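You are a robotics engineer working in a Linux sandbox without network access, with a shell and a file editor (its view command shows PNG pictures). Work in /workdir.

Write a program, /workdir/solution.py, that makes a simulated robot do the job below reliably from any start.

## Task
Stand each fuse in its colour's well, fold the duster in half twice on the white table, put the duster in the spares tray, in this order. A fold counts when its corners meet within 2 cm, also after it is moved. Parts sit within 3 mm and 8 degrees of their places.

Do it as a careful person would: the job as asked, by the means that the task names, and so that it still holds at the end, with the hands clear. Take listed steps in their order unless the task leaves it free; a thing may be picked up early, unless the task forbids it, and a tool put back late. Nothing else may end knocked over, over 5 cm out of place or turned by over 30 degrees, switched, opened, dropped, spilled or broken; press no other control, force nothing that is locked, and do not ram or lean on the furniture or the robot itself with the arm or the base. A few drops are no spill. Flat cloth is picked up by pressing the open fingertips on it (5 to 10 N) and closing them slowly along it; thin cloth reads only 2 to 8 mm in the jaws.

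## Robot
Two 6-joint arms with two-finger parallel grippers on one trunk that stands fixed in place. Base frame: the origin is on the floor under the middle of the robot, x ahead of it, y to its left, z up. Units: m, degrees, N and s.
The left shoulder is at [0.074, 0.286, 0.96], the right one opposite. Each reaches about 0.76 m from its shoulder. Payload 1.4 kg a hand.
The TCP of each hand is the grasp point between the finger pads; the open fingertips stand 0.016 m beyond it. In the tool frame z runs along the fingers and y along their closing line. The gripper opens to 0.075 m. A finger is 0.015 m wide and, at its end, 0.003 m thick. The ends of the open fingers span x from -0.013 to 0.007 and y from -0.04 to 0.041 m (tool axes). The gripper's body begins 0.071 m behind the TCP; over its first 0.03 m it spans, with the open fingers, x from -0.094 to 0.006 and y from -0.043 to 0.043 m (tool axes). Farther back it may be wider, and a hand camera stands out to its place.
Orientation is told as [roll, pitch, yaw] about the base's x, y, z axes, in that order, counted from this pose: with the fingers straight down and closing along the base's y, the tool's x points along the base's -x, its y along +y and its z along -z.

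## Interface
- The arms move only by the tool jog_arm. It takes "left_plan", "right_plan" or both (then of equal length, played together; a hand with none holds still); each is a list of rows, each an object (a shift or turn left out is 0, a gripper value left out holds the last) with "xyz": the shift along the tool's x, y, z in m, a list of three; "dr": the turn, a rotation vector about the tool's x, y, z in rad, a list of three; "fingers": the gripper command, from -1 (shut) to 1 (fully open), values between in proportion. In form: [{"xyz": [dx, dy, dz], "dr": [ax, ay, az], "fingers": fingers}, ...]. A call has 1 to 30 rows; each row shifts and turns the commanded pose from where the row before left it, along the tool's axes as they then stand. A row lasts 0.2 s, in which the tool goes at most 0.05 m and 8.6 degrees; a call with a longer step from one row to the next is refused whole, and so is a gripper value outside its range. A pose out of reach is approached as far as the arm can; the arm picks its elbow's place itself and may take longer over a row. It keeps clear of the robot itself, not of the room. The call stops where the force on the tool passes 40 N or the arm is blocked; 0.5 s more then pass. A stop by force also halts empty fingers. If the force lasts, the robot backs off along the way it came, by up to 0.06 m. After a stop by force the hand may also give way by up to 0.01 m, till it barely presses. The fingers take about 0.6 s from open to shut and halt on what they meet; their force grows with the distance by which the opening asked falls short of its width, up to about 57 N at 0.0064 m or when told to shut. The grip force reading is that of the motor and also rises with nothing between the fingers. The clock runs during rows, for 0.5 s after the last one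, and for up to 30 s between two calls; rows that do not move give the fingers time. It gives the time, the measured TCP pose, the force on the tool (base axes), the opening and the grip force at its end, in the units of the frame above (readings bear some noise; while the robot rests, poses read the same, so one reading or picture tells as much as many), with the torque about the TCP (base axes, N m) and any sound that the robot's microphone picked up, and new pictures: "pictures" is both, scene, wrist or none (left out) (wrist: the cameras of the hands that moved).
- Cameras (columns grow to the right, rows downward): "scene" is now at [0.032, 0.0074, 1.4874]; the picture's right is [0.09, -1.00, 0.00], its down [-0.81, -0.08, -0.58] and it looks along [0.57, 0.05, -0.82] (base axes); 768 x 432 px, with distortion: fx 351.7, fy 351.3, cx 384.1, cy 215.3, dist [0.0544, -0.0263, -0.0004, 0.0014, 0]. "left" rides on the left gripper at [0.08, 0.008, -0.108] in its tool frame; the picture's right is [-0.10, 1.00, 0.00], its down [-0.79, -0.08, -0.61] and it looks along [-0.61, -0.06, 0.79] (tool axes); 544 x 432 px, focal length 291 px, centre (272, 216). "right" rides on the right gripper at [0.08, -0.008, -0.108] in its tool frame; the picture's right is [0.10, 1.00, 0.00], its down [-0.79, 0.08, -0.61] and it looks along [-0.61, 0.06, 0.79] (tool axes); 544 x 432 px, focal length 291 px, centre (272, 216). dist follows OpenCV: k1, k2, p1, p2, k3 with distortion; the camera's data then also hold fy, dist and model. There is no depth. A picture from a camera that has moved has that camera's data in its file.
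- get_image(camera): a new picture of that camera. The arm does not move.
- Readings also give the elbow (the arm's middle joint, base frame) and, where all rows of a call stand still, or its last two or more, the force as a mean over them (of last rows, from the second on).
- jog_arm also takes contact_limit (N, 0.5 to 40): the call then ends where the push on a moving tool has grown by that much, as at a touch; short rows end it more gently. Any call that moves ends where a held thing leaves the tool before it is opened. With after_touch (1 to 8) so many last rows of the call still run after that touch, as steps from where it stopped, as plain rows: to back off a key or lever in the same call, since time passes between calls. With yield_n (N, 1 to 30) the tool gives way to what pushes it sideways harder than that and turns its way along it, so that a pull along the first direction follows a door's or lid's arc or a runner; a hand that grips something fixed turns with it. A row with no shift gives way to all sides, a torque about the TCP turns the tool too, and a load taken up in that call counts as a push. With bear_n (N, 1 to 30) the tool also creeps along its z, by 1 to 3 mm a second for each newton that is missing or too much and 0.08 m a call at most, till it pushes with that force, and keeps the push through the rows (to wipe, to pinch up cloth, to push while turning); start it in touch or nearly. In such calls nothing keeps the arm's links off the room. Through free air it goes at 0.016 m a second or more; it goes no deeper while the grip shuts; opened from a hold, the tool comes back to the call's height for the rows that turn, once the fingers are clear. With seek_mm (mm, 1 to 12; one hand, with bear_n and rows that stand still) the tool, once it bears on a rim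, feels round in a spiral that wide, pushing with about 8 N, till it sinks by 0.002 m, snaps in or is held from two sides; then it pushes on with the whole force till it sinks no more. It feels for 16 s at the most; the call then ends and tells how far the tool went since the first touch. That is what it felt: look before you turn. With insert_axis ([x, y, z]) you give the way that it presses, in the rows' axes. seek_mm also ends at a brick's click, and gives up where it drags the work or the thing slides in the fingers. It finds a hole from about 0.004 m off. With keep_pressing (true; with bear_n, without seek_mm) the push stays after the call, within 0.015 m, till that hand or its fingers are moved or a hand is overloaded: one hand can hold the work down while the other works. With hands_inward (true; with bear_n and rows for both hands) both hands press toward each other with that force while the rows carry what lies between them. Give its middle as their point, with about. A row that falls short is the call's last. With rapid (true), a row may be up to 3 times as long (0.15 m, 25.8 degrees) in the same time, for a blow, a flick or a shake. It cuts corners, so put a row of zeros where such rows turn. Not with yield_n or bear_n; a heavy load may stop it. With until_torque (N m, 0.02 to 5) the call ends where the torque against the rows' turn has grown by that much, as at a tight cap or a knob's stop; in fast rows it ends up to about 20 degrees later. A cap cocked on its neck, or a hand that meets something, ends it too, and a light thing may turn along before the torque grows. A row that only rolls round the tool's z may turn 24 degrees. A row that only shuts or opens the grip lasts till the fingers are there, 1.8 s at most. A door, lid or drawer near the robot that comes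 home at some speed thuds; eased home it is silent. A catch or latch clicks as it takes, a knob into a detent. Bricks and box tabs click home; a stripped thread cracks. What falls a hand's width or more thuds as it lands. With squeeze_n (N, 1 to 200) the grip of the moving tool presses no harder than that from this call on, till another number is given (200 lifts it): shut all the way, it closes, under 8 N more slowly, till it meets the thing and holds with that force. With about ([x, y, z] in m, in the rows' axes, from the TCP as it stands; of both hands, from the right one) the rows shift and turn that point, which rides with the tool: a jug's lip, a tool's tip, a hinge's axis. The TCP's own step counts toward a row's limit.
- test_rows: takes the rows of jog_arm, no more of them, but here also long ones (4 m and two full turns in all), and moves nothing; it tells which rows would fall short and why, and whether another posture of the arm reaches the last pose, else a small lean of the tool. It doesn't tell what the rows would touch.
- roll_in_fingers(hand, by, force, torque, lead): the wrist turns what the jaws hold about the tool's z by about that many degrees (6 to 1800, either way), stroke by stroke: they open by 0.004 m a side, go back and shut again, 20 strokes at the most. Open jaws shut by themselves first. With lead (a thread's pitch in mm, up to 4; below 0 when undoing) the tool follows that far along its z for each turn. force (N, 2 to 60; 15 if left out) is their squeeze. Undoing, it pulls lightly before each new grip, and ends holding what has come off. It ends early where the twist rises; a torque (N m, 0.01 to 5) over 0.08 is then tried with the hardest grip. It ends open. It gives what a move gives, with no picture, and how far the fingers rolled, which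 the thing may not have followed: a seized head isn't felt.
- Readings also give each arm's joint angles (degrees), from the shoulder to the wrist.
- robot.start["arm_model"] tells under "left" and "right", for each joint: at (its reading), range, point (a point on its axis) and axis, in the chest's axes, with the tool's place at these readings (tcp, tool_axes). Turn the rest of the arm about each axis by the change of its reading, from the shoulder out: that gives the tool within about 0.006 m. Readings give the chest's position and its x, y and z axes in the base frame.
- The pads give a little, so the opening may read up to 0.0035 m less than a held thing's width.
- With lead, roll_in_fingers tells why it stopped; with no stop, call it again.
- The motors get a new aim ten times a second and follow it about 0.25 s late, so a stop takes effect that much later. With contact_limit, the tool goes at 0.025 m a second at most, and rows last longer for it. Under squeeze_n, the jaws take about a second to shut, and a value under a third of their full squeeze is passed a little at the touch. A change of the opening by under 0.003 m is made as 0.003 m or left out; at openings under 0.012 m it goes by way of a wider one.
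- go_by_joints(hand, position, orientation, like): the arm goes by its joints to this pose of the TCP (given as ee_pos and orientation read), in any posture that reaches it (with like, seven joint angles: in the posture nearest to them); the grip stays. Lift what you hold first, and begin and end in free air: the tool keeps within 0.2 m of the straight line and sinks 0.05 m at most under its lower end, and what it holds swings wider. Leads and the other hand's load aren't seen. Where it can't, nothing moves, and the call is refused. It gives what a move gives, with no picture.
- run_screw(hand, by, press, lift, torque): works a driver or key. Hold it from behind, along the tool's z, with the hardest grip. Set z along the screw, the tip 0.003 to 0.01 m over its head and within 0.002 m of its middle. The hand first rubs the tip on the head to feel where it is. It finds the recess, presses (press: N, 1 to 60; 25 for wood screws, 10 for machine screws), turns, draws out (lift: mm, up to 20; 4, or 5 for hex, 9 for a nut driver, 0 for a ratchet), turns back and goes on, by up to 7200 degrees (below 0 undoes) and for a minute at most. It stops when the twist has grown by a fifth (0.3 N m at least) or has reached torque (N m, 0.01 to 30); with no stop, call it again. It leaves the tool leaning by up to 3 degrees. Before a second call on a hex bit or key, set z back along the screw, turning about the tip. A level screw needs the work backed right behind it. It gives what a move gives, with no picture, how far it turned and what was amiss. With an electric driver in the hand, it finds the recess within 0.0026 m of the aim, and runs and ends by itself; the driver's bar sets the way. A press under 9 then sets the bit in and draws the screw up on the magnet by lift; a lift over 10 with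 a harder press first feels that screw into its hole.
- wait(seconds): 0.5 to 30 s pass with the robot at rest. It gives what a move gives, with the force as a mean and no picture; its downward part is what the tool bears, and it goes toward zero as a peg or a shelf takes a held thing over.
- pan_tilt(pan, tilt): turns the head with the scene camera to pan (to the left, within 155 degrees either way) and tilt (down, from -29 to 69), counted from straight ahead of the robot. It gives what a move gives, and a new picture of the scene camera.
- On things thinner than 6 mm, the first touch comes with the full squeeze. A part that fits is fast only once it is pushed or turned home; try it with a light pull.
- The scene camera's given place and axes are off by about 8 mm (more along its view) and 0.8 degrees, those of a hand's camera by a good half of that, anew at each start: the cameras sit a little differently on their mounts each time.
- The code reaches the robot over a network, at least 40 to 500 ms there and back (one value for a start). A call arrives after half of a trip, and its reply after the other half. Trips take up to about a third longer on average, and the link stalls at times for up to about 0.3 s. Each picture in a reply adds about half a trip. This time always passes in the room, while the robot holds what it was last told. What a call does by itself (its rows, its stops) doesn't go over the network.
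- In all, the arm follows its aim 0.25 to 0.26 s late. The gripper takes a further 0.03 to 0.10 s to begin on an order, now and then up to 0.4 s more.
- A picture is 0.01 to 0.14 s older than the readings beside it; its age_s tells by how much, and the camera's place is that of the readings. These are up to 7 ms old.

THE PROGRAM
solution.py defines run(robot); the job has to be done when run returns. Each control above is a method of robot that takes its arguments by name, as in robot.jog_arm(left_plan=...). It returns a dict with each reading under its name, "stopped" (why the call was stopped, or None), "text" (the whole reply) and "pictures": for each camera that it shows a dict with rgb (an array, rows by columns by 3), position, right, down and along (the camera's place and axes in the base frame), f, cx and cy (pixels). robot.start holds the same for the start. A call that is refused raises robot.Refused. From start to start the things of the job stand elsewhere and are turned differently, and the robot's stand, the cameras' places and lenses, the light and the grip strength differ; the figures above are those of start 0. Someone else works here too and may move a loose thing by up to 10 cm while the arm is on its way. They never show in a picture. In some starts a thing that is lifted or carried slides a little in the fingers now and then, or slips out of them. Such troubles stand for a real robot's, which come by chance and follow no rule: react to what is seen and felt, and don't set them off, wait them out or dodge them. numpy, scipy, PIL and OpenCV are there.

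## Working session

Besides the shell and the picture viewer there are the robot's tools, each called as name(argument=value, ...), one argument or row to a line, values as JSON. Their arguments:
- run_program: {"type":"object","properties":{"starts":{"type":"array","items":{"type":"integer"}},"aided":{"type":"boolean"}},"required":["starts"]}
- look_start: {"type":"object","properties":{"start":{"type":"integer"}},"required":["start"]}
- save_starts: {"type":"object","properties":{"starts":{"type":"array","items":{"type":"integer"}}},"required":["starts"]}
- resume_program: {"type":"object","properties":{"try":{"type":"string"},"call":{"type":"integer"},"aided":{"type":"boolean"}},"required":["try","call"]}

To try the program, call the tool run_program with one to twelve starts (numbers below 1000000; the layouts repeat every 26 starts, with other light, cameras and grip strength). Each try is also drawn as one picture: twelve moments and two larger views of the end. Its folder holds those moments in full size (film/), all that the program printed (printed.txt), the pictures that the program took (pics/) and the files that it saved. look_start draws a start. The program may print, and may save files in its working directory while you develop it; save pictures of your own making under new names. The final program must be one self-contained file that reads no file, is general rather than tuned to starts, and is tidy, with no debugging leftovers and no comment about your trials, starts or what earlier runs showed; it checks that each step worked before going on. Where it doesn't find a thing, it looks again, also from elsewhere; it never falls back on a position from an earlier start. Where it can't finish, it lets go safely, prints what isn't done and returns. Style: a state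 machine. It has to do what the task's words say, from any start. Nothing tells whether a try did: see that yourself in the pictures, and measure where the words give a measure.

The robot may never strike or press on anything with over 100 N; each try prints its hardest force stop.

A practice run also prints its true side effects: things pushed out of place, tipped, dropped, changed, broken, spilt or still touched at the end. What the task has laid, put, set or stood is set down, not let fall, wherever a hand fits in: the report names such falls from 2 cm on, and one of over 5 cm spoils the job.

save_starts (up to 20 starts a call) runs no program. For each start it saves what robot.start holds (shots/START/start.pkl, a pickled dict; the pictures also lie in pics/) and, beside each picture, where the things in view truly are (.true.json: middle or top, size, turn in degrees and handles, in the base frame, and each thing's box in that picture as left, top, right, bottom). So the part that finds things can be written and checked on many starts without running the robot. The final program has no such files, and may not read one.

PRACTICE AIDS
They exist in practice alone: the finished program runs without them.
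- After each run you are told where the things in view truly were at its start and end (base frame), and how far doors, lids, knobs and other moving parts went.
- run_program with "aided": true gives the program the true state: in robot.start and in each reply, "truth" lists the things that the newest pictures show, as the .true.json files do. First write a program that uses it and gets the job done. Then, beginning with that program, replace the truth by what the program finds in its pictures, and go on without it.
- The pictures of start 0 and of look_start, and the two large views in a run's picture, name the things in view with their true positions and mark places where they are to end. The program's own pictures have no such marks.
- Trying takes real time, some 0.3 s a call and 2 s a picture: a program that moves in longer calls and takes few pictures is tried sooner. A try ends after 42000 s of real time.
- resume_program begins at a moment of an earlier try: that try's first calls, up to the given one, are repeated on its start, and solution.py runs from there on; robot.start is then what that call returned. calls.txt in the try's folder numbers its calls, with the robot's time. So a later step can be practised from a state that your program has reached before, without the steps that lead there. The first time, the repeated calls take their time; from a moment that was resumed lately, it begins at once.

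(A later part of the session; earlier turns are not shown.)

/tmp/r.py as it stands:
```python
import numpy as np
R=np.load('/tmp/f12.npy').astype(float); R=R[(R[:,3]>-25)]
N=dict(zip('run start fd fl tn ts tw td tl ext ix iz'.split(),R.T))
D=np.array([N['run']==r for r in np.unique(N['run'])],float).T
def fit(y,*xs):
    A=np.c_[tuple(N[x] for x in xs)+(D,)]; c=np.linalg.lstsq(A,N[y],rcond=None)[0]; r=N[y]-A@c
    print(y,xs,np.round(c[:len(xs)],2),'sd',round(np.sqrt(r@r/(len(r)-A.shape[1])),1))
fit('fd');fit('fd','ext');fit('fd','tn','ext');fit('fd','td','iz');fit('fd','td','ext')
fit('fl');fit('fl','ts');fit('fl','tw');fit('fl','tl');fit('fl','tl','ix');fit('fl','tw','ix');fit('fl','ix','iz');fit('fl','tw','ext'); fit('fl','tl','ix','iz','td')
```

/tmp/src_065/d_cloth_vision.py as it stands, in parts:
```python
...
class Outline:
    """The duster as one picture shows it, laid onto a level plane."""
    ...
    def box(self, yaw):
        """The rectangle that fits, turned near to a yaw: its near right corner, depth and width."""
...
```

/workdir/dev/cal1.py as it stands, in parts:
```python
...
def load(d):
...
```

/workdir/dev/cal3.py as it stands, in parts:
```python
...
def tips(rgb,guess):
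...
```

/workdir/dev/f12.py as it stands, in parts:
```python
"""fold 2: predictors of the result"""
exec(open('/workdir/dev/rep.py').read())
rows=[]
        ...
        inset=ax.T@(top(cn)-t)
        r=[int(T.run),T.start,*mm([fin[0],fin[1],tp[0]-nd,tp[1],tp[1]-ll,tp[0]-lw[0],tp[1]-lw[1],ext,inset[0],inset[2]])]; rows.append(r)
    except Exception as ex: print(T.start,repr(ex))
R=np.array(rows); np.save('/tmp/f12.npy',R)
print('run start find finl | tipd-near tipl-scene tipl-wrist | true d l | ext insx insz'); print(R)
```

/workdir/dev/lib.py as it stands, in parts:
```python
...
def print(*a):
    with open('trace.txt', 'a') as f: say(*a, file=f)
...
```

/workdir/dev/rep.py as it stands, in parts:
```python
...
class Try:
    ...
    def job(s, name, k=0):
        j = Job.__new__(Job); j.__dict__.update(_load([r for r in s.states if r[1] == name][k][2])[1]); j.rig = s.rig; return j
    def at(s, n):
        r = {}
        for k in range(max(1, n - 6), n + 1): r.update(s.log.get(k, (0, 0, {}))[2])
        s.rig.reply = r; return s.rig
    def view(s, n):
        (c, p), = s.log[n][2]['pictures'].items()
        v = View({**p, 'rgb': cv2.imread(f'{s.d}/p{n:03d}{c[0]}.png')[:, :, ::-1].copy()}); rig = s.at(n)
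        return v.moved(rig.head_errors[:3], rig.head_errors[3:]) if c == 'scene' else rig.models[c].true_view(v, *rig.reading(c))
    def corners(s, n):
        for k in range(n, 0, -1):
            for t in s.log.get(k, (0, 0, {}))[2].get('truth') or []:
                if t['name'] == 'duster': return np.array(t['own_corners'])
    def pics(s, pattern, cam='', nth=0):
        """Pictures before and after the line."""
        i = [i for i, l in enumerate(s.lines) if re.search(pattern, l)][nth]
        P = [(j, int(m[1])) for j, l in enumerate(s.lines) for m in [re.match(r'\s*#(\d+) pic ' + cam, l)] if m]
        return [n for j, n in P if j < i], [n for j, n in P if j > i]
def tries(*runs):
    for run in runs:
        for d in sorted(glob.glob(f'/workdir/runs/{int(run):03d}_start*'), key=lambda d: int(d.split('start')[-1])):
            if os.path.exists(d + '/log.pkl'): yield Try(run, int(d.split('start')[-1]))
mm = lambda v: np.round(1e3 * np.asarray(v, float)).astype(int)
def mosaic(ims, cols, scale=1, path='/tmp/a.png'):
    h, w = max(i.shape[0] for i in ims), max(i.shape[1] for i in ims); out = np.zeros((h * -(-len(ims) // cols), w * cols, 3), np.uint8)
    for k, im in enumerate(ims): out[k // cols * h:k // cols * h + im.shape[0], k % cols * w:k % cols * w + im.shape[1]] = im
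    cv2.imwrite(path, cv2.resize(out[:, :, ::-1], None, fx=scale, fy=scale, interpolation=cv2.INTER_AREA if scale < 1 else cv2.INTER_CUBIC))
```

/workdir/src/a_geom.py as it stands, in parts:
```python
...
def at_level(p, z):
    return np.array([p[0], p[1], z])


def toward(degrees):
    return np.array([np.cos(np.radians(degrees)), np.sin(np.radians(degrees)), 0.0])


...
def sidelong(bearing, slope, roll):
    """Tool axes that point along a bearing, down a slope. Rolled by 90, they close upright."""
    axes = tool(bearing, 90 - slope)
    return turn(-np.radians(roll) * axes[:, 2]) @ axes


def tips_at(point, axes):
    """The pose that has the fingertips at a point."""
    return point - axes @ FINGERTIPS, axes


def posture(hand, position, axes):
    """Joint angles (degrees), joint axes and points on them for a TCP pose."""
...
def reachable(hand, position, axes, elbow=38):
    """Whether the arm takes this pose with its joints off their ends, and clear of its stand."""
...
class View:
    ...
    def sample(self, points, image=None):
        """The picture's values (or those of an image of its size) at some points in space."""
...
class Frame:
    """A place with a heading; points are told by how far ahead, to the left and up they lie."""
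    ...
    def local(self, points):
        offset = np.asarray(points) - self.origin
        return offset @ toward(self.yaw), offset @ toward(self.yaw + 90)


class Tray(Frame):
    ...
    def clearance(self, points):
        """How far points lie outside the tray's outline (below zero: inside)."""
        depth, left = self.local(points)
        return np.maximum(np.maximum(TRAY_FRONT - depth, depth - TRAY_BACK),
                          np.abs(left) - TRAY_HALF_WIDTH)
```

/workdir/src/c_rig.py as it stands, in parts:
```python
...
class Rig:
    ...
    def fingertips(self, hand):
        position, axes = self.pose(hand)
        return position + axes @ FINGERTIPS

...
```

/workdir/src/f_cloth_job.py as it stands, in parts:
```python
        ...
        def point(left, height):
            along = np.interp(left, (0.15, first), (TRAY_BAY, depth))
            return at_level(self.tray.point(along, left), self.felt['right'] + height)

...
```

```bash
cd /workdir && diff /tmp/src_063/f_cloth_job.py src/f_cloth_job.py | grep -v "^---" | tail -32 | cut -c1-190; diff /tmp/src_063/e_job.py src/e_job.py | head -24 | cut -c1-160; python dev/f5.py 63 66 67
```

```text
<         way = (entry, -0.023, ENTRY[2]), (entry, *ENTRY[1:]), HOLD
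<         held = self.scoop([(self.duster.point(depth, left), sidelong(self.duster.yaw + by, 28, -90))
<                            for depth, left, by in way])
>         end = self.duster
>         corner = self.close_look('right', Corner(end.point(0.015, 0.003), end.yaw - 135), 2 * LAYER, 12)
>         drawn = np.clip(end.local(corner.tip)[0], 0.008, 0.045) if corner else 0.018
>         note('   end', end.point(drawn, -0.008), far_tip(self, None, None), drawn)
>         entry = end.local(self.rig.fingertips('left'))[0] - ENTRY[0]
>         way = (entry, -0.023, ENTRY[2]), (entry, *ENTRY[1:]), (drawn + HOLD[0], *HOLD[1:])
>         held = self.scoop([(end.point(depth, left), sidelong(end.yaw + by, 28, -90)) for depth, left, by in way])
364c359
<         self.slip_out('right', yaw + SLIP, 0.016, np.radians(20) * UP)
>         self.slip_out('right', yaw + SLIP, 0.016, np.radians(SWING) * UP)
396,397c391,392
<         lookout = self.duster.point(-0.005, -0.025, 0.07)
<         self.rig.travel({'right': tips_at(lookout, self.from_the_right([lookout], 35))}, self.level(0.12), opening=0)
>         rig, lookout = self.rig, self.duster.point(-0.005, -0.025, 0.07)
>         rig.travel({'right': tips_at(lookout, self.from_the_right([lookout], 35))}, self.level(0.12), opening=0)
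404,405c399,409
<         if not self.scoop([(point, axes) for point in way]):
<             return self.drop_step
>         self.scoop([(point, axes) for point in way])
>         if rig.opening('right') > 0.007:
>             lower = jaws(rig.fingertips('right'), -axes, rig.opening('right'), 0)[0]
>             steep = self.from_the_right([lower + 0.01 * UP], 38)
>             rig.move({'right': [tips_at(*jaws(lower, *stage, 0)) for stage in ((axes, 0.02), (steep, 0.02), (steep, 0.008))]},
>                      step=0.004, opening=[0.02, 0.02, 0])
>             rig.grip(['right'], 0)
>             note('   closed', {'right': (round(1e3 * rig.opening('right'), 1), 0)}, peek(self, ['right']), in_tool(self))
>         if not FOUR_LAYERS - 0.0003 * (self.tries['take up the folded duster'] % 3) < rig.opening('right') < 0.016:
>             self.slip_out('right', heading(axes @ WRIST_IN_TOOL), 0.02)
>             return self.take_square if self.attempt('take up the folded duster', 8) % 3 else self.drop_step
6a7,8
> # Where to look for a fuse, from the middle well: ahead, to the left.
> SEARCH_PLACES = ((-0.09, 0), (-0.09, -0.14), (0.03, -0.14), (0.02, 0), (-0.09, 0.16), (0.05, 0.22), (0.16, 0), (-0.05, 0.36))
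8d9
< TABLE_EDGE = -0.137
10c11
< EDGE_INSET = {'left': 0.022, 'right': 0.014}
---
> EDGE_INSET = {'left': 0.027, 'right': 0.014}
13,15c14,17
< RAISE, ENTRY, HOLD = (0, 0.022), (0.07, 0.029, 55), (0.038, 0.025, 28)
< LANDING, LAND_SPAN, LAND_LEFT, SLIP = (0.037, -0.035), 0.104, -0.046, 110
< TWO_LAYERS, SQUARE_PIN = 0.00205, (0.075, 0.115)
---
> RAISE, ENTRY, HOLD = (-0.002, 0.038), (0.06, 0.029, 55), (0.02, 0.025, 28)
> LANDING, LAND_SPAN, LAND_LEFT, SLIP = (0.042, -0.039), 0.108, -0.046, 110
> TWO_LAYERS, FOUR_LAYERS, SQUARE_PIN = 0.00205, 0.0032, (0.075, 0.115)
> SWING = 20
17c19
< LAND_Z, LAND_POSE = {'left': 0.028, 'right': 0.02}, (-8, 38, 85)
---
> LAND_Z, LAND_POSE = {'left': 0.031, 'right': 0.022}, (-8, 38, 85)
21,22c23,25
<     """The TCP for gripping a standing fuse: as deep as its well lets the fingers go."""
391 [1 -2]5 placed [0 -1]6 bit 5.4 [0 0]7 moved [-1  1] drawn [0 0]9 5.4 end [1 1]9 at [80 93] z [ 8  9 16  7]
394 [-8  9]17 placed [-5 11]17 bit 3.5 [-4 10]12 moved [-6  4] drawn [-4  3]7 3.5 end [-3  4]7 at [76 90] z [11 13 14 11]
396 [17  2]31 placed [16 11]37 bit 4.8 [17 15]39 moved [-1  0] drawn [10 14]37 4.4 end [9 14]38 at [64 66] z [5 6 9 5]
399 [-10  -3]17 placed [-12   1]18 bit 2.8 [-12   1]18 moved [-4 -1] drawn [-21  -3]35 2.8 end [-20  -5]35 at [ 92 107] z [6 5 7 5]
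402 [-1  7]10 placed [1 6]10 bit 8.5 [-1  6]10 moved [-2  0] drawn [-12  -6]23 3.4 end [-13 -16]27 at [105  99] z [10  8 11  9]
408 [0 8]13 placed [1 9]14 bit 4.3 [1 9]13 moved [0 0] drawn [-2  4]11 4.0 end [-2  4]11 at [72 79] z [ 6  7 15  5]
419 [2 0]9 placed [2 3]11 bit 13.1 [1 4]12 moved [0 0] drawn [1 17]20 13.1 end [1 18]21 at [61 60] z [7 5 6 5]
421 [-9 11]18 placed [-7 13]18 bit 3.7 [-8 13]19 moved [0 3] drawn [-7  7]14 3.7 end [-7  9]14 at [82 82] z [ 6  6 12  5]
424 [-3  4]9 placed [-2  5]10 bit 6.0 [-3  5]10 moved [0 1] drawn [-5  0]10 6.0 end [-5  1]9 at [79 82] z [ 6  8 13  5]
427 [-7 -3]9 placed [-7 -2]10 bit 3.6 [-8 -1]10 moved [-2  2] drawn [-6  4]9 3.6 end [-5  6]9 at [107  97] z [7 7 9 5]
430 [-6  0]9 placed [-6  1]10 bit 5.7 [-7  2]9 moved [0 1] drawn [-8  0]11 5.5 end [-8  2]10 at [87 70] z [ 9  9 11  8]
435 [5 -2]9 placed [4 -1]9 bit 4.2 [3 -1]8 moved [1 1] drawn [3 1]10 4.2 end [3 2]10 at [65 95] z [ 7  7 15  5]
547 [-3 17]21 placed [-2 19]22 bit 3.7 [-1 22]25 moved [0 1] drawn [8 19]35 3.7 end [7 31]33 at [76 75] z [6 5 7 5]
549 [10  1]14 placed [9 -1]14 bit 6.7 [8 -1]13 moved [-1  3] drawn [8 1]12 6.5 end [9 1]12 at [54 72] z [11 10 12  9]
551 [-5 -7]16 placed [-6 -5]15 bit 3.7 [-6 -3]13 moved [0 0] drawn [-2  5]11 3.7 end [-2  5]11 at [72 78] z [ 6  7 13  5]
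552 [3 0]8 placed [3 2]9 bit 4.9 [4 4]12 moved [0 1] drawn [5 9]13 4.9 end [5 10]12 at [65 68] z [7 7 9 5]
554 [-15   1]27 placed [-15   2]28
558 [-10   4]17 placed [-9  6]16 bit 10.8 [-9  7]16 moved [0 2] drawn [-6  9]16 10.8 end [-5  8]15 at [86 66] z [ 6  5 11  5]
560 [-4 12]17 placed [-4 12]17 bit 6.0 [-3 12]17 moved [-1  2] drawn [-1  6]12 5.9 end [-1  7]13 at [79 71] z [ 7  8 17  7]
564 [-6  3]12 placed [-6  2]12 bit 3.8 [-6  2]12 moved [0 1] drawn [-5  0]11 3.5 end [-5  0]11 at [72 71] z [6 8 9 5]
565 [ 2 -13]20 placed [ 1 -13]21 bit 6.6 [ 1 -13]20 moved [0 2] drawn [2 -3]12 6.6 end [3 -1]6 at [ 63 100] z [6 7 9 5]
573 [14 -29]54 placed [ 9 -28]45 bit 3.4 [ 8 -25]46 moved [-1  1] drawn [12 -11]51 3.1 end [10 -11]54 at [96 79] z [8 8 5 5]
575 [14  2]18 placed [14  0]19 bit 7.0 [14  2]19 moved [0 2] drawn [13  5]16 6.7 end [12  9]18 at [57 66] z [ 7  8 11  5]
576 [4 1]10 placed [4 1]10 bit 4.9 [4 5]13 moved [0 2] drawn [7 10]17 4.9 end [7 10]18 at [77 79] z [ 9  6 11  9]
578 [ 6 -13]19 placed [ 3 -13]18 bit 5.3 [ 3 -13]17 moved [0 1] drawn [8 -2]11 4.9 end [9 -2]11 at [56 63] z [ 6  8 10  5]
583 [10 -1]14 placed [9 4]13 bit 5.4 [10  6]13 moved [-1  1] drawn [13  9]17 5.1 end [14  9]17 at [99 97] z [11  7 16  9]
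586 [-13  -2]18 placed [-13  -1]18 bit 6.2 [-14   0]19 moved [1 3] drawn [-14  -3]18 6.2 end [-15  -1]19 at [89 86] z [ 6  5 16  5]
603 [-5 -12]29 placed [-6 -13]28 bit 3.8 [-6 -9]33 moved [-1 -1] drawn [-11   0]29 3.6 end [-10   0]29 at [81 59] z [ 5  7 22  5]
606 [22 -11]61 placed [32 -8]55 bit 4.3 [28 -6]61 moved [0 0] drawn [26 -8]58 3.7 end [26 -4]60 at [69 74] z [12  8  7  5]
607 [-5 13]17 placed [-4 14]17 bit 3.6 [-3 15]17 moved [-1  3] drawn [0 12]12 3.6 end [1 13]14 at [80 74] z [ 8  6 11  7]
610 [1 8]10 placed [0 8]9 bit 4.0 [1 8]9 moved [0 1] drawn [-2  3]6 4.0 end [-2  4]6 at [74 73] z [6 7 9 5]
616 [57  0]91 placed [56  5]91 bit 3.5 [56  4]91 moved [0 2] drawn [55  2]91 3.5 end [55  4]91 at [62 56] z [7 8 7 5]
617 [46 -14]89 placed [43 -8]98 bit 3.6 [45 -7]95 moved [0 0] drawn [54 -14]90 3.4 end [53 -16]90 at [54 76] z [7 7 5 5]
```

```bash
cd /workdir && python - <<'E'
s=open('dev/f12.py').read()
s=s.replace("]; rows.append(r)","]+list(mm([F.local(T.at(ns).fingertips('right'))[1]-ll,F.local(T.at(ns).fingertips('right'))[1]-F.local(low(cs))[1],yaw/1e3,tips[2]-0.74,felt-0.74])); rows.append(r)")
s=s.replace("print('run start","0 and print('run start").replace("; print(R)","")
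open('dev/f12.py','w').write(s)
s=open('/tmp/r.py').read()
s=s.replace("ext ix iz'","ext ix iz mw mt yaw z felt'")
s=s[:s.index("fit('fd');")]+"print(N['mw'],N['mt'],N['z']);fit('fl');fit('fl','tw','mw');fit('fl','tl','mt');fit('fl','tl','mt','yaw');fit('fl','tw','mw','yaw');fit('fl','tl','ix','z');fit('fl','tl','ix','z','yaw');fit('fl','tw','yaw');fit('fd','ext','yaw');fit('fd','ext','z')"
open('/tmp/r.py','w').write(s)
E
python dev/f12.py 63 64 65 66 67; python /tmp/r.py
```

```text
[-265. -266. -268. -273. -267. -272. -268. -265. -276. -270. -264. -259.
 -252. -260. -262. -258. -262. -254. -265. -257. -271. -273. -271. -279.
 -263. -259. -259. -273. -254. -264. -267. -264. -264. -269. -265. -260.
 -264. -266.] [-252. -242. -256. -254. -247. -259. -259. -251. -264. -247. -261. -247.
 -244. -249. -256. -258. -246. -249. -247. -249. -268. -260. -248. -262.
 -252. -251. -252. -256. -237. -238. -256. -257. -248. -251. -254. -245.
 -247. -258.] [20. 20. 25. 25. 23. 24. 24. 24. 15. 19. 19. 17. 23. 15. 21. 21. 23. 20.
 13. 17. 22. 23. 25. 26. 22. 27. 28. 25. 19. 20. 18. 25. 31. 28. 27. 31.
 21. 19.]
fl () [] sd 9.2
fl ('tw', 'mw') [ 0.56 -0.03] sd 9.1
fl ('tl', 'mt') [0.48 0.11] sd 8.6
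fl ('tl', 'mt', 'yaw') [0.51 0.11 0.16] sd 8.7
fl ('tw', 'mw', 'yaw') [ 0.51 -0.06 -0.37] sd 9.2
fl ('tl', 'ix', 'z') [ 0.71 -0.61  0.14] sd 7.7
fl ('tl', 'ix', 'z', 'yaw') [ 0.68 -0.62  0.16 -0.21] sd 7.8
fl ('tw', 'yaw') [ 0.49 -0.36] sd 9.0
fd ('ext', 'yaw') [-0.62  0.18] sd 5.5
fd ('ext', 'z') [-0.64  0.08] sd 5.5
```

```bash
cd /workdir && cat > /tmp/v.py <<'E'
exec(open('/workdir/dev/rep.py').read())
ims=[]
for run,s in ((66,547),(66,554),(66,560),(66,565),(66,552),(66,549),(67,607),(67,578),(67,586),(67,575),(67,603),(67,573),(67,606),(67,616),(67,617)):
    T=Try(run,s); n=T.pics('landed','scene')[1][0]; v=T.view(n); c=T.corners(n)
    O=Outline(v,at_level(c[3],0.74),0.4); F,d,w=O.box(15)
    g=np.arange(-0.03,0.24,0.001); P=F.origin+g[::-1,None,None]*toward(F.yaw)+g[None,::-1,None]*toward(F.yaw+90)
    im=np.ascontiguousarray(v.sample(P)).astype(np.uint8)
    cv2.putText(im,f'{s} {mm(np.array(F.local((c[1]+c[2])/2))-F.local((c[0]+c[3])/2))}',(2,12),0,0.45,(0,0,255),1); ims.append(im)
mosaic(ims,5)
E
python /tmp/v.py
```

```text
(no output)
```

View /tmp/a.png

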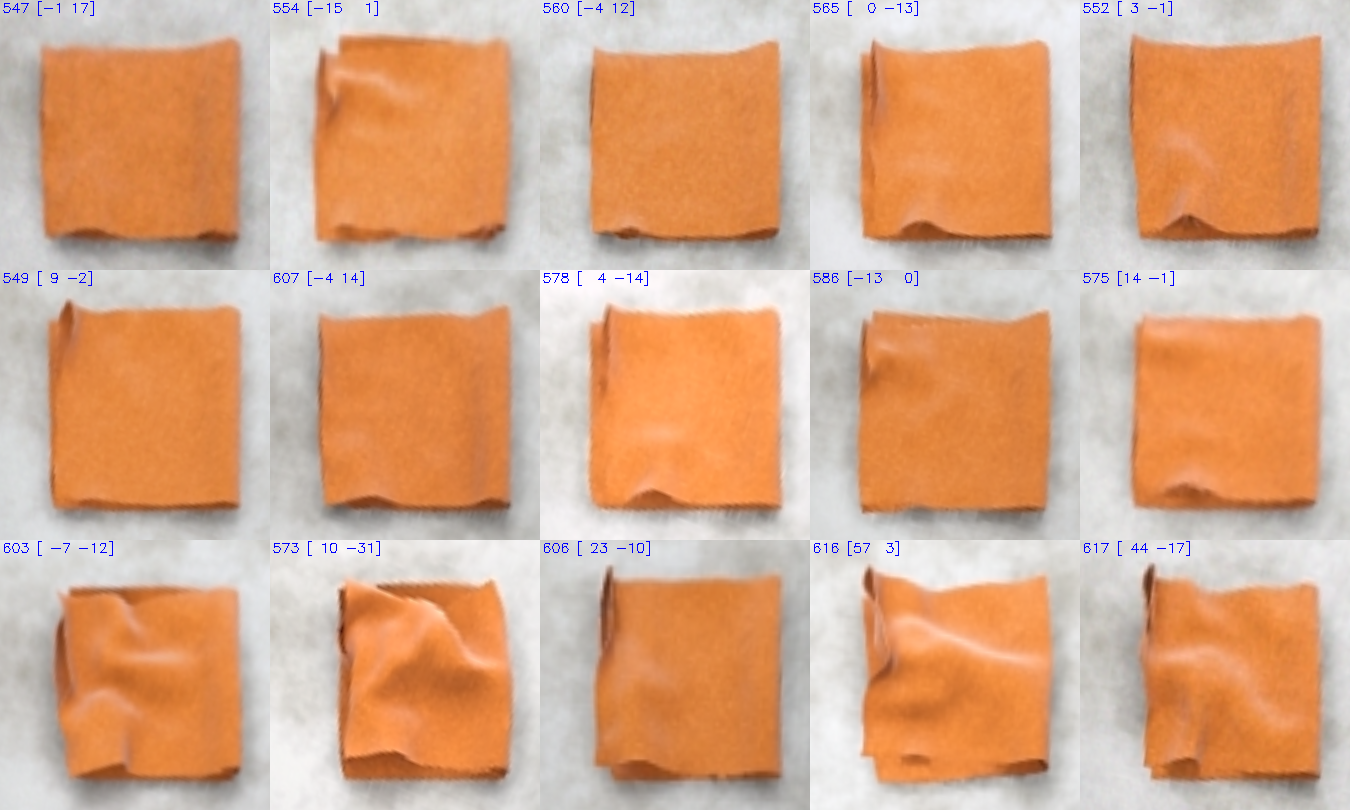

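```bash
cd /workdir && sed -n 93,148p src/a_geom.py && grep -h "^bench" runs/06[3-7]_*/trace.txt | sed 's/.*\] [0-9]* //' | cut -c1-12 | sort | uniq -c && grep -h "^   stack" runs/06[67]_*/trace.txt | cut -c1-45
```

```text
def tool(yaw, lean=0.0, bearing=None):
    """Tool axes, fingers down and turned by yaw, then leaned to point toward the bearing."""
    bearing = yaw if bearing is None else bearing
    return turn(-np.radians(lean) * toward(bearing + 90)) @ axes_of(0, 0, yaw)


def stance(yaw, lean, tilt):
    """Tool axes that are leaned to point ahead, with the wrist then tilted over to the left."""
    return turn(-np.radians(tilt) * toward(yaw)) @ tool(yaw, lean)


def sidelong(bearing, slope, roll):
    """Tool axes that point along a bearing, down a slope. Rolled by 90, they close upright."""
    axes = tool(bearing, 90 - slope)
    return turn(-np.radians(roll) * axes[:, 2]) @ axes


def tips_at(point, axes):
    """The pose that has the fingertips at a point."""
    return point - axes @ FINGERTIPS, axes


def posture(hand, position, axes):
    """Joint angles (degrees), joint axes and points on them for a TCP pose."""
    wrist = position + axes @ WRIST_IN_TOOL
    out = unit(flat(wrist - ARM_BASE[hand]))
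    side = np.cross(UP, out)
    link = unit(axes[:, 2] - side * (axes[:, 2] @ side))
    shoulder = ARM_BASE[hand] + SHOULDER_OFFSET * out
    knuckle = wrist - WRIST_LINK * link
    span = knuckle - shoulder
    cosine = (span @ span - UPPER_ARM ** 2 - FOREARM ** 2) / (2 * UPPER_ARM * FOREARM)
    bend = np.arccos(np.clip(cosine, -1, 1))
    lift = np.arctan2(span @ out, span[2]) - np.arctan2(FOREARM * np.sin(bend),
                                                       UPPER_ARM + FOREARM * np.cos(bend))
    elbow = shoulder + UPPER_ARM * (np.sin(lift) * out + np.cos(lift) * UP)
    pitch = np.arctan2(link @ out, link[2]) % (2 * np.pi) - lift - bend
    across = np.cross(side, link)
    roll = np.arctan2(np.cross(across, axes[:, 0]) @ axes[:, 2], across @ axes[:, 0])
    angles = np.degrees([np.arctan2(out[1], out[0]), lift, bend, pitch,
                         np.arcsin(axes[:, 2] @ side), roll])
    angles[2:4] += [ELBOW_STRAIGHT, -ELBOW_STRAIGHT]
    return (angles, np.array([UP, side, side, side, -across, axes[:, 2]]),
            np.array([ARM_BASE[hand], shoulder, elbow, knuckle, wrist, wrist]))


def reachable(hand, position, axes, elbow=38):
    """Whether the arm takes this pose with its joints off their ends, and clear of its stand."""
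    q = posture(hand, position, axes)[0]
    if not (q[1] < 110 and elbow < q[2] < 166 and abs(q[3]) < 83 and abs(q[4]) < 75
            and abs(q[5]) < 112):
        return False
    body = [CAMERA_IN_TOOL] + [[x, y, -0.085] for x in (-0.075, -0.01) for y in (-0.04, 0.04)]
    points = position + np.array(body) @ axes.T
    return bool(np.all((points[:, 0] > STAND_FRONT + 0.03) | (points[:, 2] > STAND_TOP + 0.03)))

     48 [0.385 0.08 
      2 [0.385 0.12 
      1 [0.385 0.125
      1 [0.395 0.135
   stack [0.3949 0.1546 0.7469] 11.98 (0.0329
   stack [0.3769 0.1543 0.7489] 15.71 (0.0311
   stack [0.4022 0.1537 0.7456] 13.31 (0.0246
   stack [0.3992 0.1475 0.7491] 11.3 (0.0346,
   stack [0.4281 0.1989 0.7433] 8.992 (0.0414
   stack [0.3762 0.1601 0.7425] 14.55 (0.0386
   stack [0.4026 0.1504 0.7393] 9.812 (0.0350
   stack [0.4267 0.1599 0.742] 8.091 (0.0249,
   stack [0.4048 0.1515 0.7403] 12.53 (0.0232
   stack [0.3791 0.1165 0.7406] 18.59 (0.0353
   stack [0.3834 0.1361 0.7453] 18.05 (0.0157
   stack [0.4151 0.1646 0.7463] 8.302 (0.0338
   stack [0.4031 0.1544 0.7509] 10.52 (0.0303
   stack [0.4117 0.1571 0.7433] 7.949 (0.0362
   stack [0.4002 0.1543 0.7441] 12.6 (0.03851
   stack [0.3849 0.1383 0.7431] 11.84 (0.0452
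   stack [0.3956 0.1617 0.7433] 13.76 (0.0286
   stack [0.4197 0.1611 0.7437] 9.529 (0.0308
   stack [0.4049 0.154 0.7407] 13.46 (0.02128
   stack [0.4004 0.129 0.7487] 14.21 (0.01671
   stack [0.3928 0.1489 0.742] 11.74 (0.03508
```

```bash
cd /workdir && cat src/c_rig.py | sed -n '/^class Rig/,$p'; grep -n -A14 "^def within_reach\|^def pressing" src/c_rig.py
```

```text
class Rig:
    """The robot, moved and read in the calibrated frame.

    Friction holds each joint back from its command by up to its play. The rig keeps count of this
    slack and takes it up wherever a joint has to turn round."""
    PLAY = np.radians([0.2, 0.75, 0.58, 0.6, 0.35, 0.35])

    def __init__(self, robot):
        self.robot, self.reply = robot, robot.start
        self.models = {hand: ArmModel(hand) for hand in HANDS}
        self.head_errors = np.zeros(6)
        self.aim = {hand: (self.reading(hand), np.zeros(6)) for hand in HANDS}

    def reading(self, hand):
        return np.array(self.reply[hand + '_ee_pos']), axes_of(*self.reply[hand + '_orientation'])

    def pose(self, hand):
        return self.models[hand].true_pose(*self.reading(hand))

    def fingertips(self, hand):
        position, axes = self.pose(hand)
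        return position + axes @ FINGERTIPS

    def opening(self, hand):
        return self.reply[hand + '_grip_width']

    def picture(self, camera):
        """A new picture, with the camera's place as the robot tells it."""
        reply = self.robot.get_image(camera=camera)
        self.reply = {**self.reply, **reply}
        return View(reply['pictures'][camera])

    def look(self, camera):
        view = self.picture(camera)
        if camera == 'scene':
            return view.moved(self.head_errors[:3], self.head_errors[3:])
        return self.models[camera].true_view(view, *self.reading(camera))

    def jog(self, plans, **options):
        """Play rows; tells whether all of them ran."""
        for first in range(0, len(next(iter(plans.values()))), 30):
            rows = {hand + '_plan': plan[first:first + 30] for hand, plan in plans.items()}
            self.reply = self.robot.jog_arm(**rows, **options)
            cut = bool(self.reply['stopped']) or 'out of reach' in self.reply['text']
            if cut or 'bear_n' in options:
                self.aim.update({hand: (self.reading(hand), np.zeros(6)) for hand in plans})
            if cut:
                return False
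        return True

    def rows(self, hand, poses):
        """The rows that lead a hand through poses (as read), from the first of them on."""
        angles = np.radians([posture(hand, *pose)[0] for pose in poses])
        aim, slack = self.aim[hand]
        slack = np.clip(slack + np.radians(posture(hand, *aim)[0]) - angles[0], -self.PLAY, self.PLAY)
        rows, sent = [], None
        for pose, change in zip(poses, np.diff(angles, axis=0, prepend=angles[:1])):
            slack = np.clip(slack + np.clip(8 * change, -self.PLAY, self.PLAY), -self.PLAY, self.PLAY)
            command = jointed(hand, *pose, slack)
            if sent:
                rows.append({'xyz': ((command[0] - sent[0]) @ sent[1]).tolist(),
                             'dr': (turn_between(sent[1], command[1]) @ sent[1]).tolist()})
            sent = command
        self.aim[hand] = poses[-1], slack
        return rows

    def move(self, routes, step=0.034, opening=None, onward=False, **options):
        """Lead hands through poses, leg by leg together; tells whether they got through.

        A move starts from where a hand is, which takes out what it missed by; or, onward, from
        where it was last sent, which keeps the pull or push that it has. The jaws take on an
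        opening at the start, or one for each leg."""
        paths = {hand: [self.aim[hand][0] if onward else self.reading(hand)] for hand in routes}
        first_rows = [0]
        for leg in zip(*routes.values()):
            ways = {}
            for hand, pose in zip(routes, leg):
                start, goal = paths[hand][-1], self.models[hand].reading_for(*pose)
                ways[hand] = start, goal[0] - start[0], turn_between(start[1], goal[1])
            count = 1 + int(max(max(np.linalg.norm(shift) / step, np.linalg.norm(rotation) / 0.11)
                                for _, shift, rotation in ways.values()))
            first_rows.append(first_rows[-1] + count)
            for hand, (start, shift, rotation) in ways.items():
                paths[hand] += [(start[0] + share * shift, turn(share * rotation) @ start[1])
                                for share in np.arange(1, count + 1) / count]
        plans = {hand: self.rows(hand, path) for hand, path in paths.items()}
        if opening is not None:
            for plan in plans.values():
                for row, width in zip(first_rows, np.atleast_1d(opening)):
                    plan[row]['fingers'] = fingers(width)
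        return self.jog(plans, **options)

    def shift(self, hand, by, **options):
        position, axes = self.pose(hand)
        return self.move({hand: [(position + by, axes)]}, **options)

    def arrive(self, goals, within=0.002, passes=3):
        """Lower hands onto poses; tells whether they are now that near.

        Every joint comes from the side that it would go on from, so that a hand stays true
        further down. A hand that misses comes again, with the miss taken off."""
        for again in range(passes):
            routes = {}
            for hand, goal in goals.items():
                if again:
                    self.aim[hand] = self.reading(hand), self.aim[hand][1]
                shifts, turns, _ = self.models[hand].levers(*goal)
                rates = np.linalg.solve(np.hstack([shifts, turns]).T, [*-UP, 0, 0, 0])
                routes[hand] = [jointed(hand, *goal, np.where(rates < -0.1, 2, -2) * self.PLAY), goal]
            if not self.move(routes, step=0.006):
                return False
            misses = {hand: self.pose(hand)[0] - goal[0] for hand, goal in goals.items()}
            note('   arrive', {hand: 1e3 * miss for hand, miss in misses.items()},
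                 [np.degrees(turn_between(self.pose(h)[1], goals[h][1])).round(1) for h in goals])
            goals = {hand: goal for hand, goal in goals.items()
                     if np.linalg.norm(misses[hand] * [1, 1, 0.4]) > within
                     or np.linalg.norm(turn_between(self.pose(hand)[1], goal[1])) > 0.02}
            if not goals:
                return True
        return False

    def route(self, hand, position, axes, level):
        """Poses that lead up to a level, across, and down to a pose, all within reach."""
        start, first = self.pose(hand)
        rotation = turn_between(first, axes)
        count = 1 + int(max(gap(start, position) / 0.06, np.linalg.norm(rotation) / 0.3))
        way = []
        for share in np.linspace(0, 1, count + 1):
            point = start + share * (position - start)
            way.append(within_reach(hand, at_level(point, max(point[2], level)),
                                    turn(share * rotation) @ first))
        if start[2] > level - 0.01:
            way.pop(0)
        if position[2] >= level:
            way.pop()
        return way + [(position, axes)]

    def travel(self, goals, level, **options):
        """Take hands to poses through free air, no lower on the way than a level."""
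        routes = {hand: self.route(hand, *goal, level) for hand, goal in goals.items()}
        legs = max(len(route) for route in routes.values())
        return self.move({hand: route + route[-1:] * (legs - len(route))
                          for hand, route in routes.items()}, **options)

    def press(self, spots, force):
        """Press fingertips on spots (point, axes); gives how much higher they rest, or None."""
        above = {hand: tips_at(point + 0.016 * UP, axes) for hand, (point, axes) in spots.items()}
        self.move({hand: [pose] for hand, pose in above.items()}, step=0.02)
        self.arrive(above, passes=2)
        if any(np.linalg.norm((self.pose(hand)[0] - above[hand][0]) * [1, 1, 0.5]) > 0.01
               for hand in spots):
            return None
        rises = dict.fromkeys(spots, 0.0)
        for _ in range(3):
            self.move({hand: [pressing(hand, point + rises[hand] * UP, axes, force)]
                       for hand, (point, axes) in spots.items()}, step=0.006, onward=True)
            before, rises = rises, {hand: self.fingertips(hand)[2] - spots[hand][0][2] for hand in spots}
            note('   pressed', {h: (np.round(1e3 * (self.fingertips(h) - spots[h][0]), 1),
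                                    self.reply[h + '_wrist_force'][2]) for h in spots})
            if all(abs(rises[hand] - before[hand]) < 0.003 for hand in spots):
                break
        return rises

    def grip(self, hands, opening, **options):
        self.jog({hand: [{'fingers': fingers(opening)}] for hand in hands}, **options)


def jointed(hand, position, axes, changes):
    """A pose after small changes (rad) of the joints."""
    _, joints, points = posture(hand, position, axes)
    return position + changes @ np.cross(joints, position - points), turn(changes @ joints) @ axes


def pressing(hand, point, axes, force):
    """The pose to ask for, so that the soft joints press the fingertips straight down on a point."""
    position, _ = tips_at(point, axes)
    _, joints, points = posture(hand, position, axes)
    torques = np.cross(joints, point - points) @ (-force * UP)
    return jointed(hand, position, axes, torques / JOINT_STIFFNESS)


def fingers(opening):
    return float(np.clip(2 * opening / FULL_OPENING - 1, -1, 1))


def within_reach(hand, position, axes):
    """This pose, or else the nearest one within reach that is leaned outward or lies higher."""
    side = np.cross(unit(flat(position - ARM_BASE[hand])), UP)
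    options = sorted(itertools.product(range(0, 61, 4), (0, 0.02, 0.04, 0.06, 0.08)),
                     key=lambda option: option[0] + 300 * option[1])
    for lean, rise in options:
        pose = position + rise * UP, turn(np.radians(lean) * side) @ axes
        if reachable(hand, *pose, elbow=30):
            return pose
    return position, axes


def viewpoint(hand, target, axes, distance, lowest, slant=17):
    """A pose, near these axes, whose camera sees a target at a slant (degrees) to the fingers."""
    sight = CAMERA_IN_TOOL + distance * toward(90 + slant)[[0, 2, 1]]
    side = np.cross(unit(flat(target - ARM_BASE[hand])), UP)
    for lean in sorted(range(-12, 70, 3), key=abs):
        leaned = turn(np.radians(lean) * side) @ axes
        position = target - leaned @ sight
        position[2] = max(position[2], lowest)
        if reachable(hand, position, leaned):
            return position, leaned
    return None


247:def pressing(hand, point, axes, force):
248-    """The pose to ask for, so that the soft joints press the fingertips straight down on a point."""
249-    position, _ = tips_at(point, axes)
250-    _, joints, points = posture(hand, position, axes)
251-    torques = np.cross(joints, point - points) @ (-force * UP)
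252-    return jointed(hand, position, axes, torques / JOINT_STIFFNESS)
253-
254-
255-def fingers(opening):
256-    return float(np.clip(2 * opening / FULL_OPENING - 1, -1, 1))
257-
258-
259:def within_reach(hand, position, axes):
260-    """This pose, or else the nearest one within reach that is leaned outward or lies higher."""
261-    side = np.cross(unit(flat(position - ARM_BASE[hand])), UP)
262-    options = sorted(itertools.product(range(0, 61, 4), (0, 0.02, 0.04, 0.06, 0.08)),
263-                     key=lambda option: option[0] + 300 * option[1])
264-    for lean, rise in options:
265-        pose = position + rise * UP, turn(np.radians(lean) * side) @ axes
266-        if reachable(hand, *pose, elbow=30):
267-            return pose
268-    return position, axes
269-
270-
271-def viewpoint(hand, target, axes, distance, lowest, slant=17):
272-    """A pose, near these axes, whose camera sees a target at a slant (degrees) to the fingers."""
273-    sight = CAMERA_IN_TOOL + distance * toward(90 + slant)[[0, 2, 1]]
```

```bash
cd /workdir && cat > /tmp/k.py <<'E'
exec(open('/workdir/dev/rep.py').read())
print([j['range'] for j in pickle.load(open('shots/0/start.pkl','rb'))['arm_model']['right']['joints']] if 'joints' in pickle.load(open('shots/0/start.pkl','rb'))['arm_model']['right'] else '')
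P=Frame([0.385,0.08,0.74],15)
print('grip')
for b in (28,20,12,5):
    pose=tips_at(P.point(0.04,0.025,0.005),sidelong(15+b,28,-90)); a=posture('right',*pose); print(b,a[0].round(),reachable('right',*pose,elbow=30),a[2][4].round(2))
print('land')
for y in (0.155,0.12,0.09):
  E=Frame([0.40-0.27*(y-0.155),y,0.74],12)
  for b,s,r in ((-8,38,85),(-16,38,85),(-24,38,85),(-24,45,85)):
    pose=tips_at(E.point(0.042,-0.039,0.022),sidelong(12+b,s,r)); a=posture('right',*pose); print(y,b,s,a[0].round(),reachable('right',*pose,elbow=30),a[2][4].round(2))
for T in tries(67,66):
    j=T.job('survey_duster'); print(T.start%26, mm(j.tray.clearance(j.place.origin)),end='; ')
E
python /tmp/k.py
```

```text
grip
28 [ 45.  57. 119. -58.  -2.  91.] True [ 0.33 -0.03  0.83]
20 [ 49.  56. 120. -58. -12.  96.] True [ 0.31 -0.02  0.83]
12 [ 52.  56. 120. -55. -22. 102.] True [0.29 0.   0.83]
5 [ 55.  56. 118. -51. -30. 108.] True [0.28 0.02 0.83]
land
0.155 -8 38 [ 62.  67.  67.  12. -42. -40.] True [0.3  0.16 0.88]
0.155 -16 38 [ 62.  74.  51.  28. -46. -30.] True [0.31 0.18 0.88]
0.155 -24 38 [ 63.  91.  14.  56. -49. -19.] False [0.32 0.2  0.88]
0.155 -24 45 [ 61.  89.  14.  60. -43. -18.] False [0.33 0.2  0.89]
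0.12 -8 38 [ 59.  61.  80.   3. -40. -43.] True [0.31 0.13 0.88]
0.12 -16 38 [ 60.  66.  67.  17. -45. -34.] True [0.32 0.15 0.88]
0.12 -24 38 [ 60.  74.  50.  34. -49. -23.] True [0.33 0.16 0.88]
0.12 -24 45 [ 58.  75.  44.  43. -42. -22.] True [0.34 0.16 0.89]
0.09 -8 38 [ 57.  57.  88.  -3. -39. -46.] True [0.32 0.1  0.88]
0.09 -16 38 [ 57.  61.  78.   9. -44. -37.] True [0.33 0.12 0.88]
0.09 -24 38 [ 57.  67.  65.  24. -48. -26.] True [0.34 0.13 0.88]
0.09 -24 45 [ 56.  67.  60.  33. -41. -25.] True [0.35 0.13 0.89]
1 289; 3 274; 4 259; 6 305; 11 279; 14 271; 5 300; 8 202; 9 289; 12 221; 18 232; 19 291; 1 290; 3 275; 4 264; 5 310; 6 312; 8 201; 9 291; 11 282; 12 217; 14 267; 18 226; 19 295; 
```

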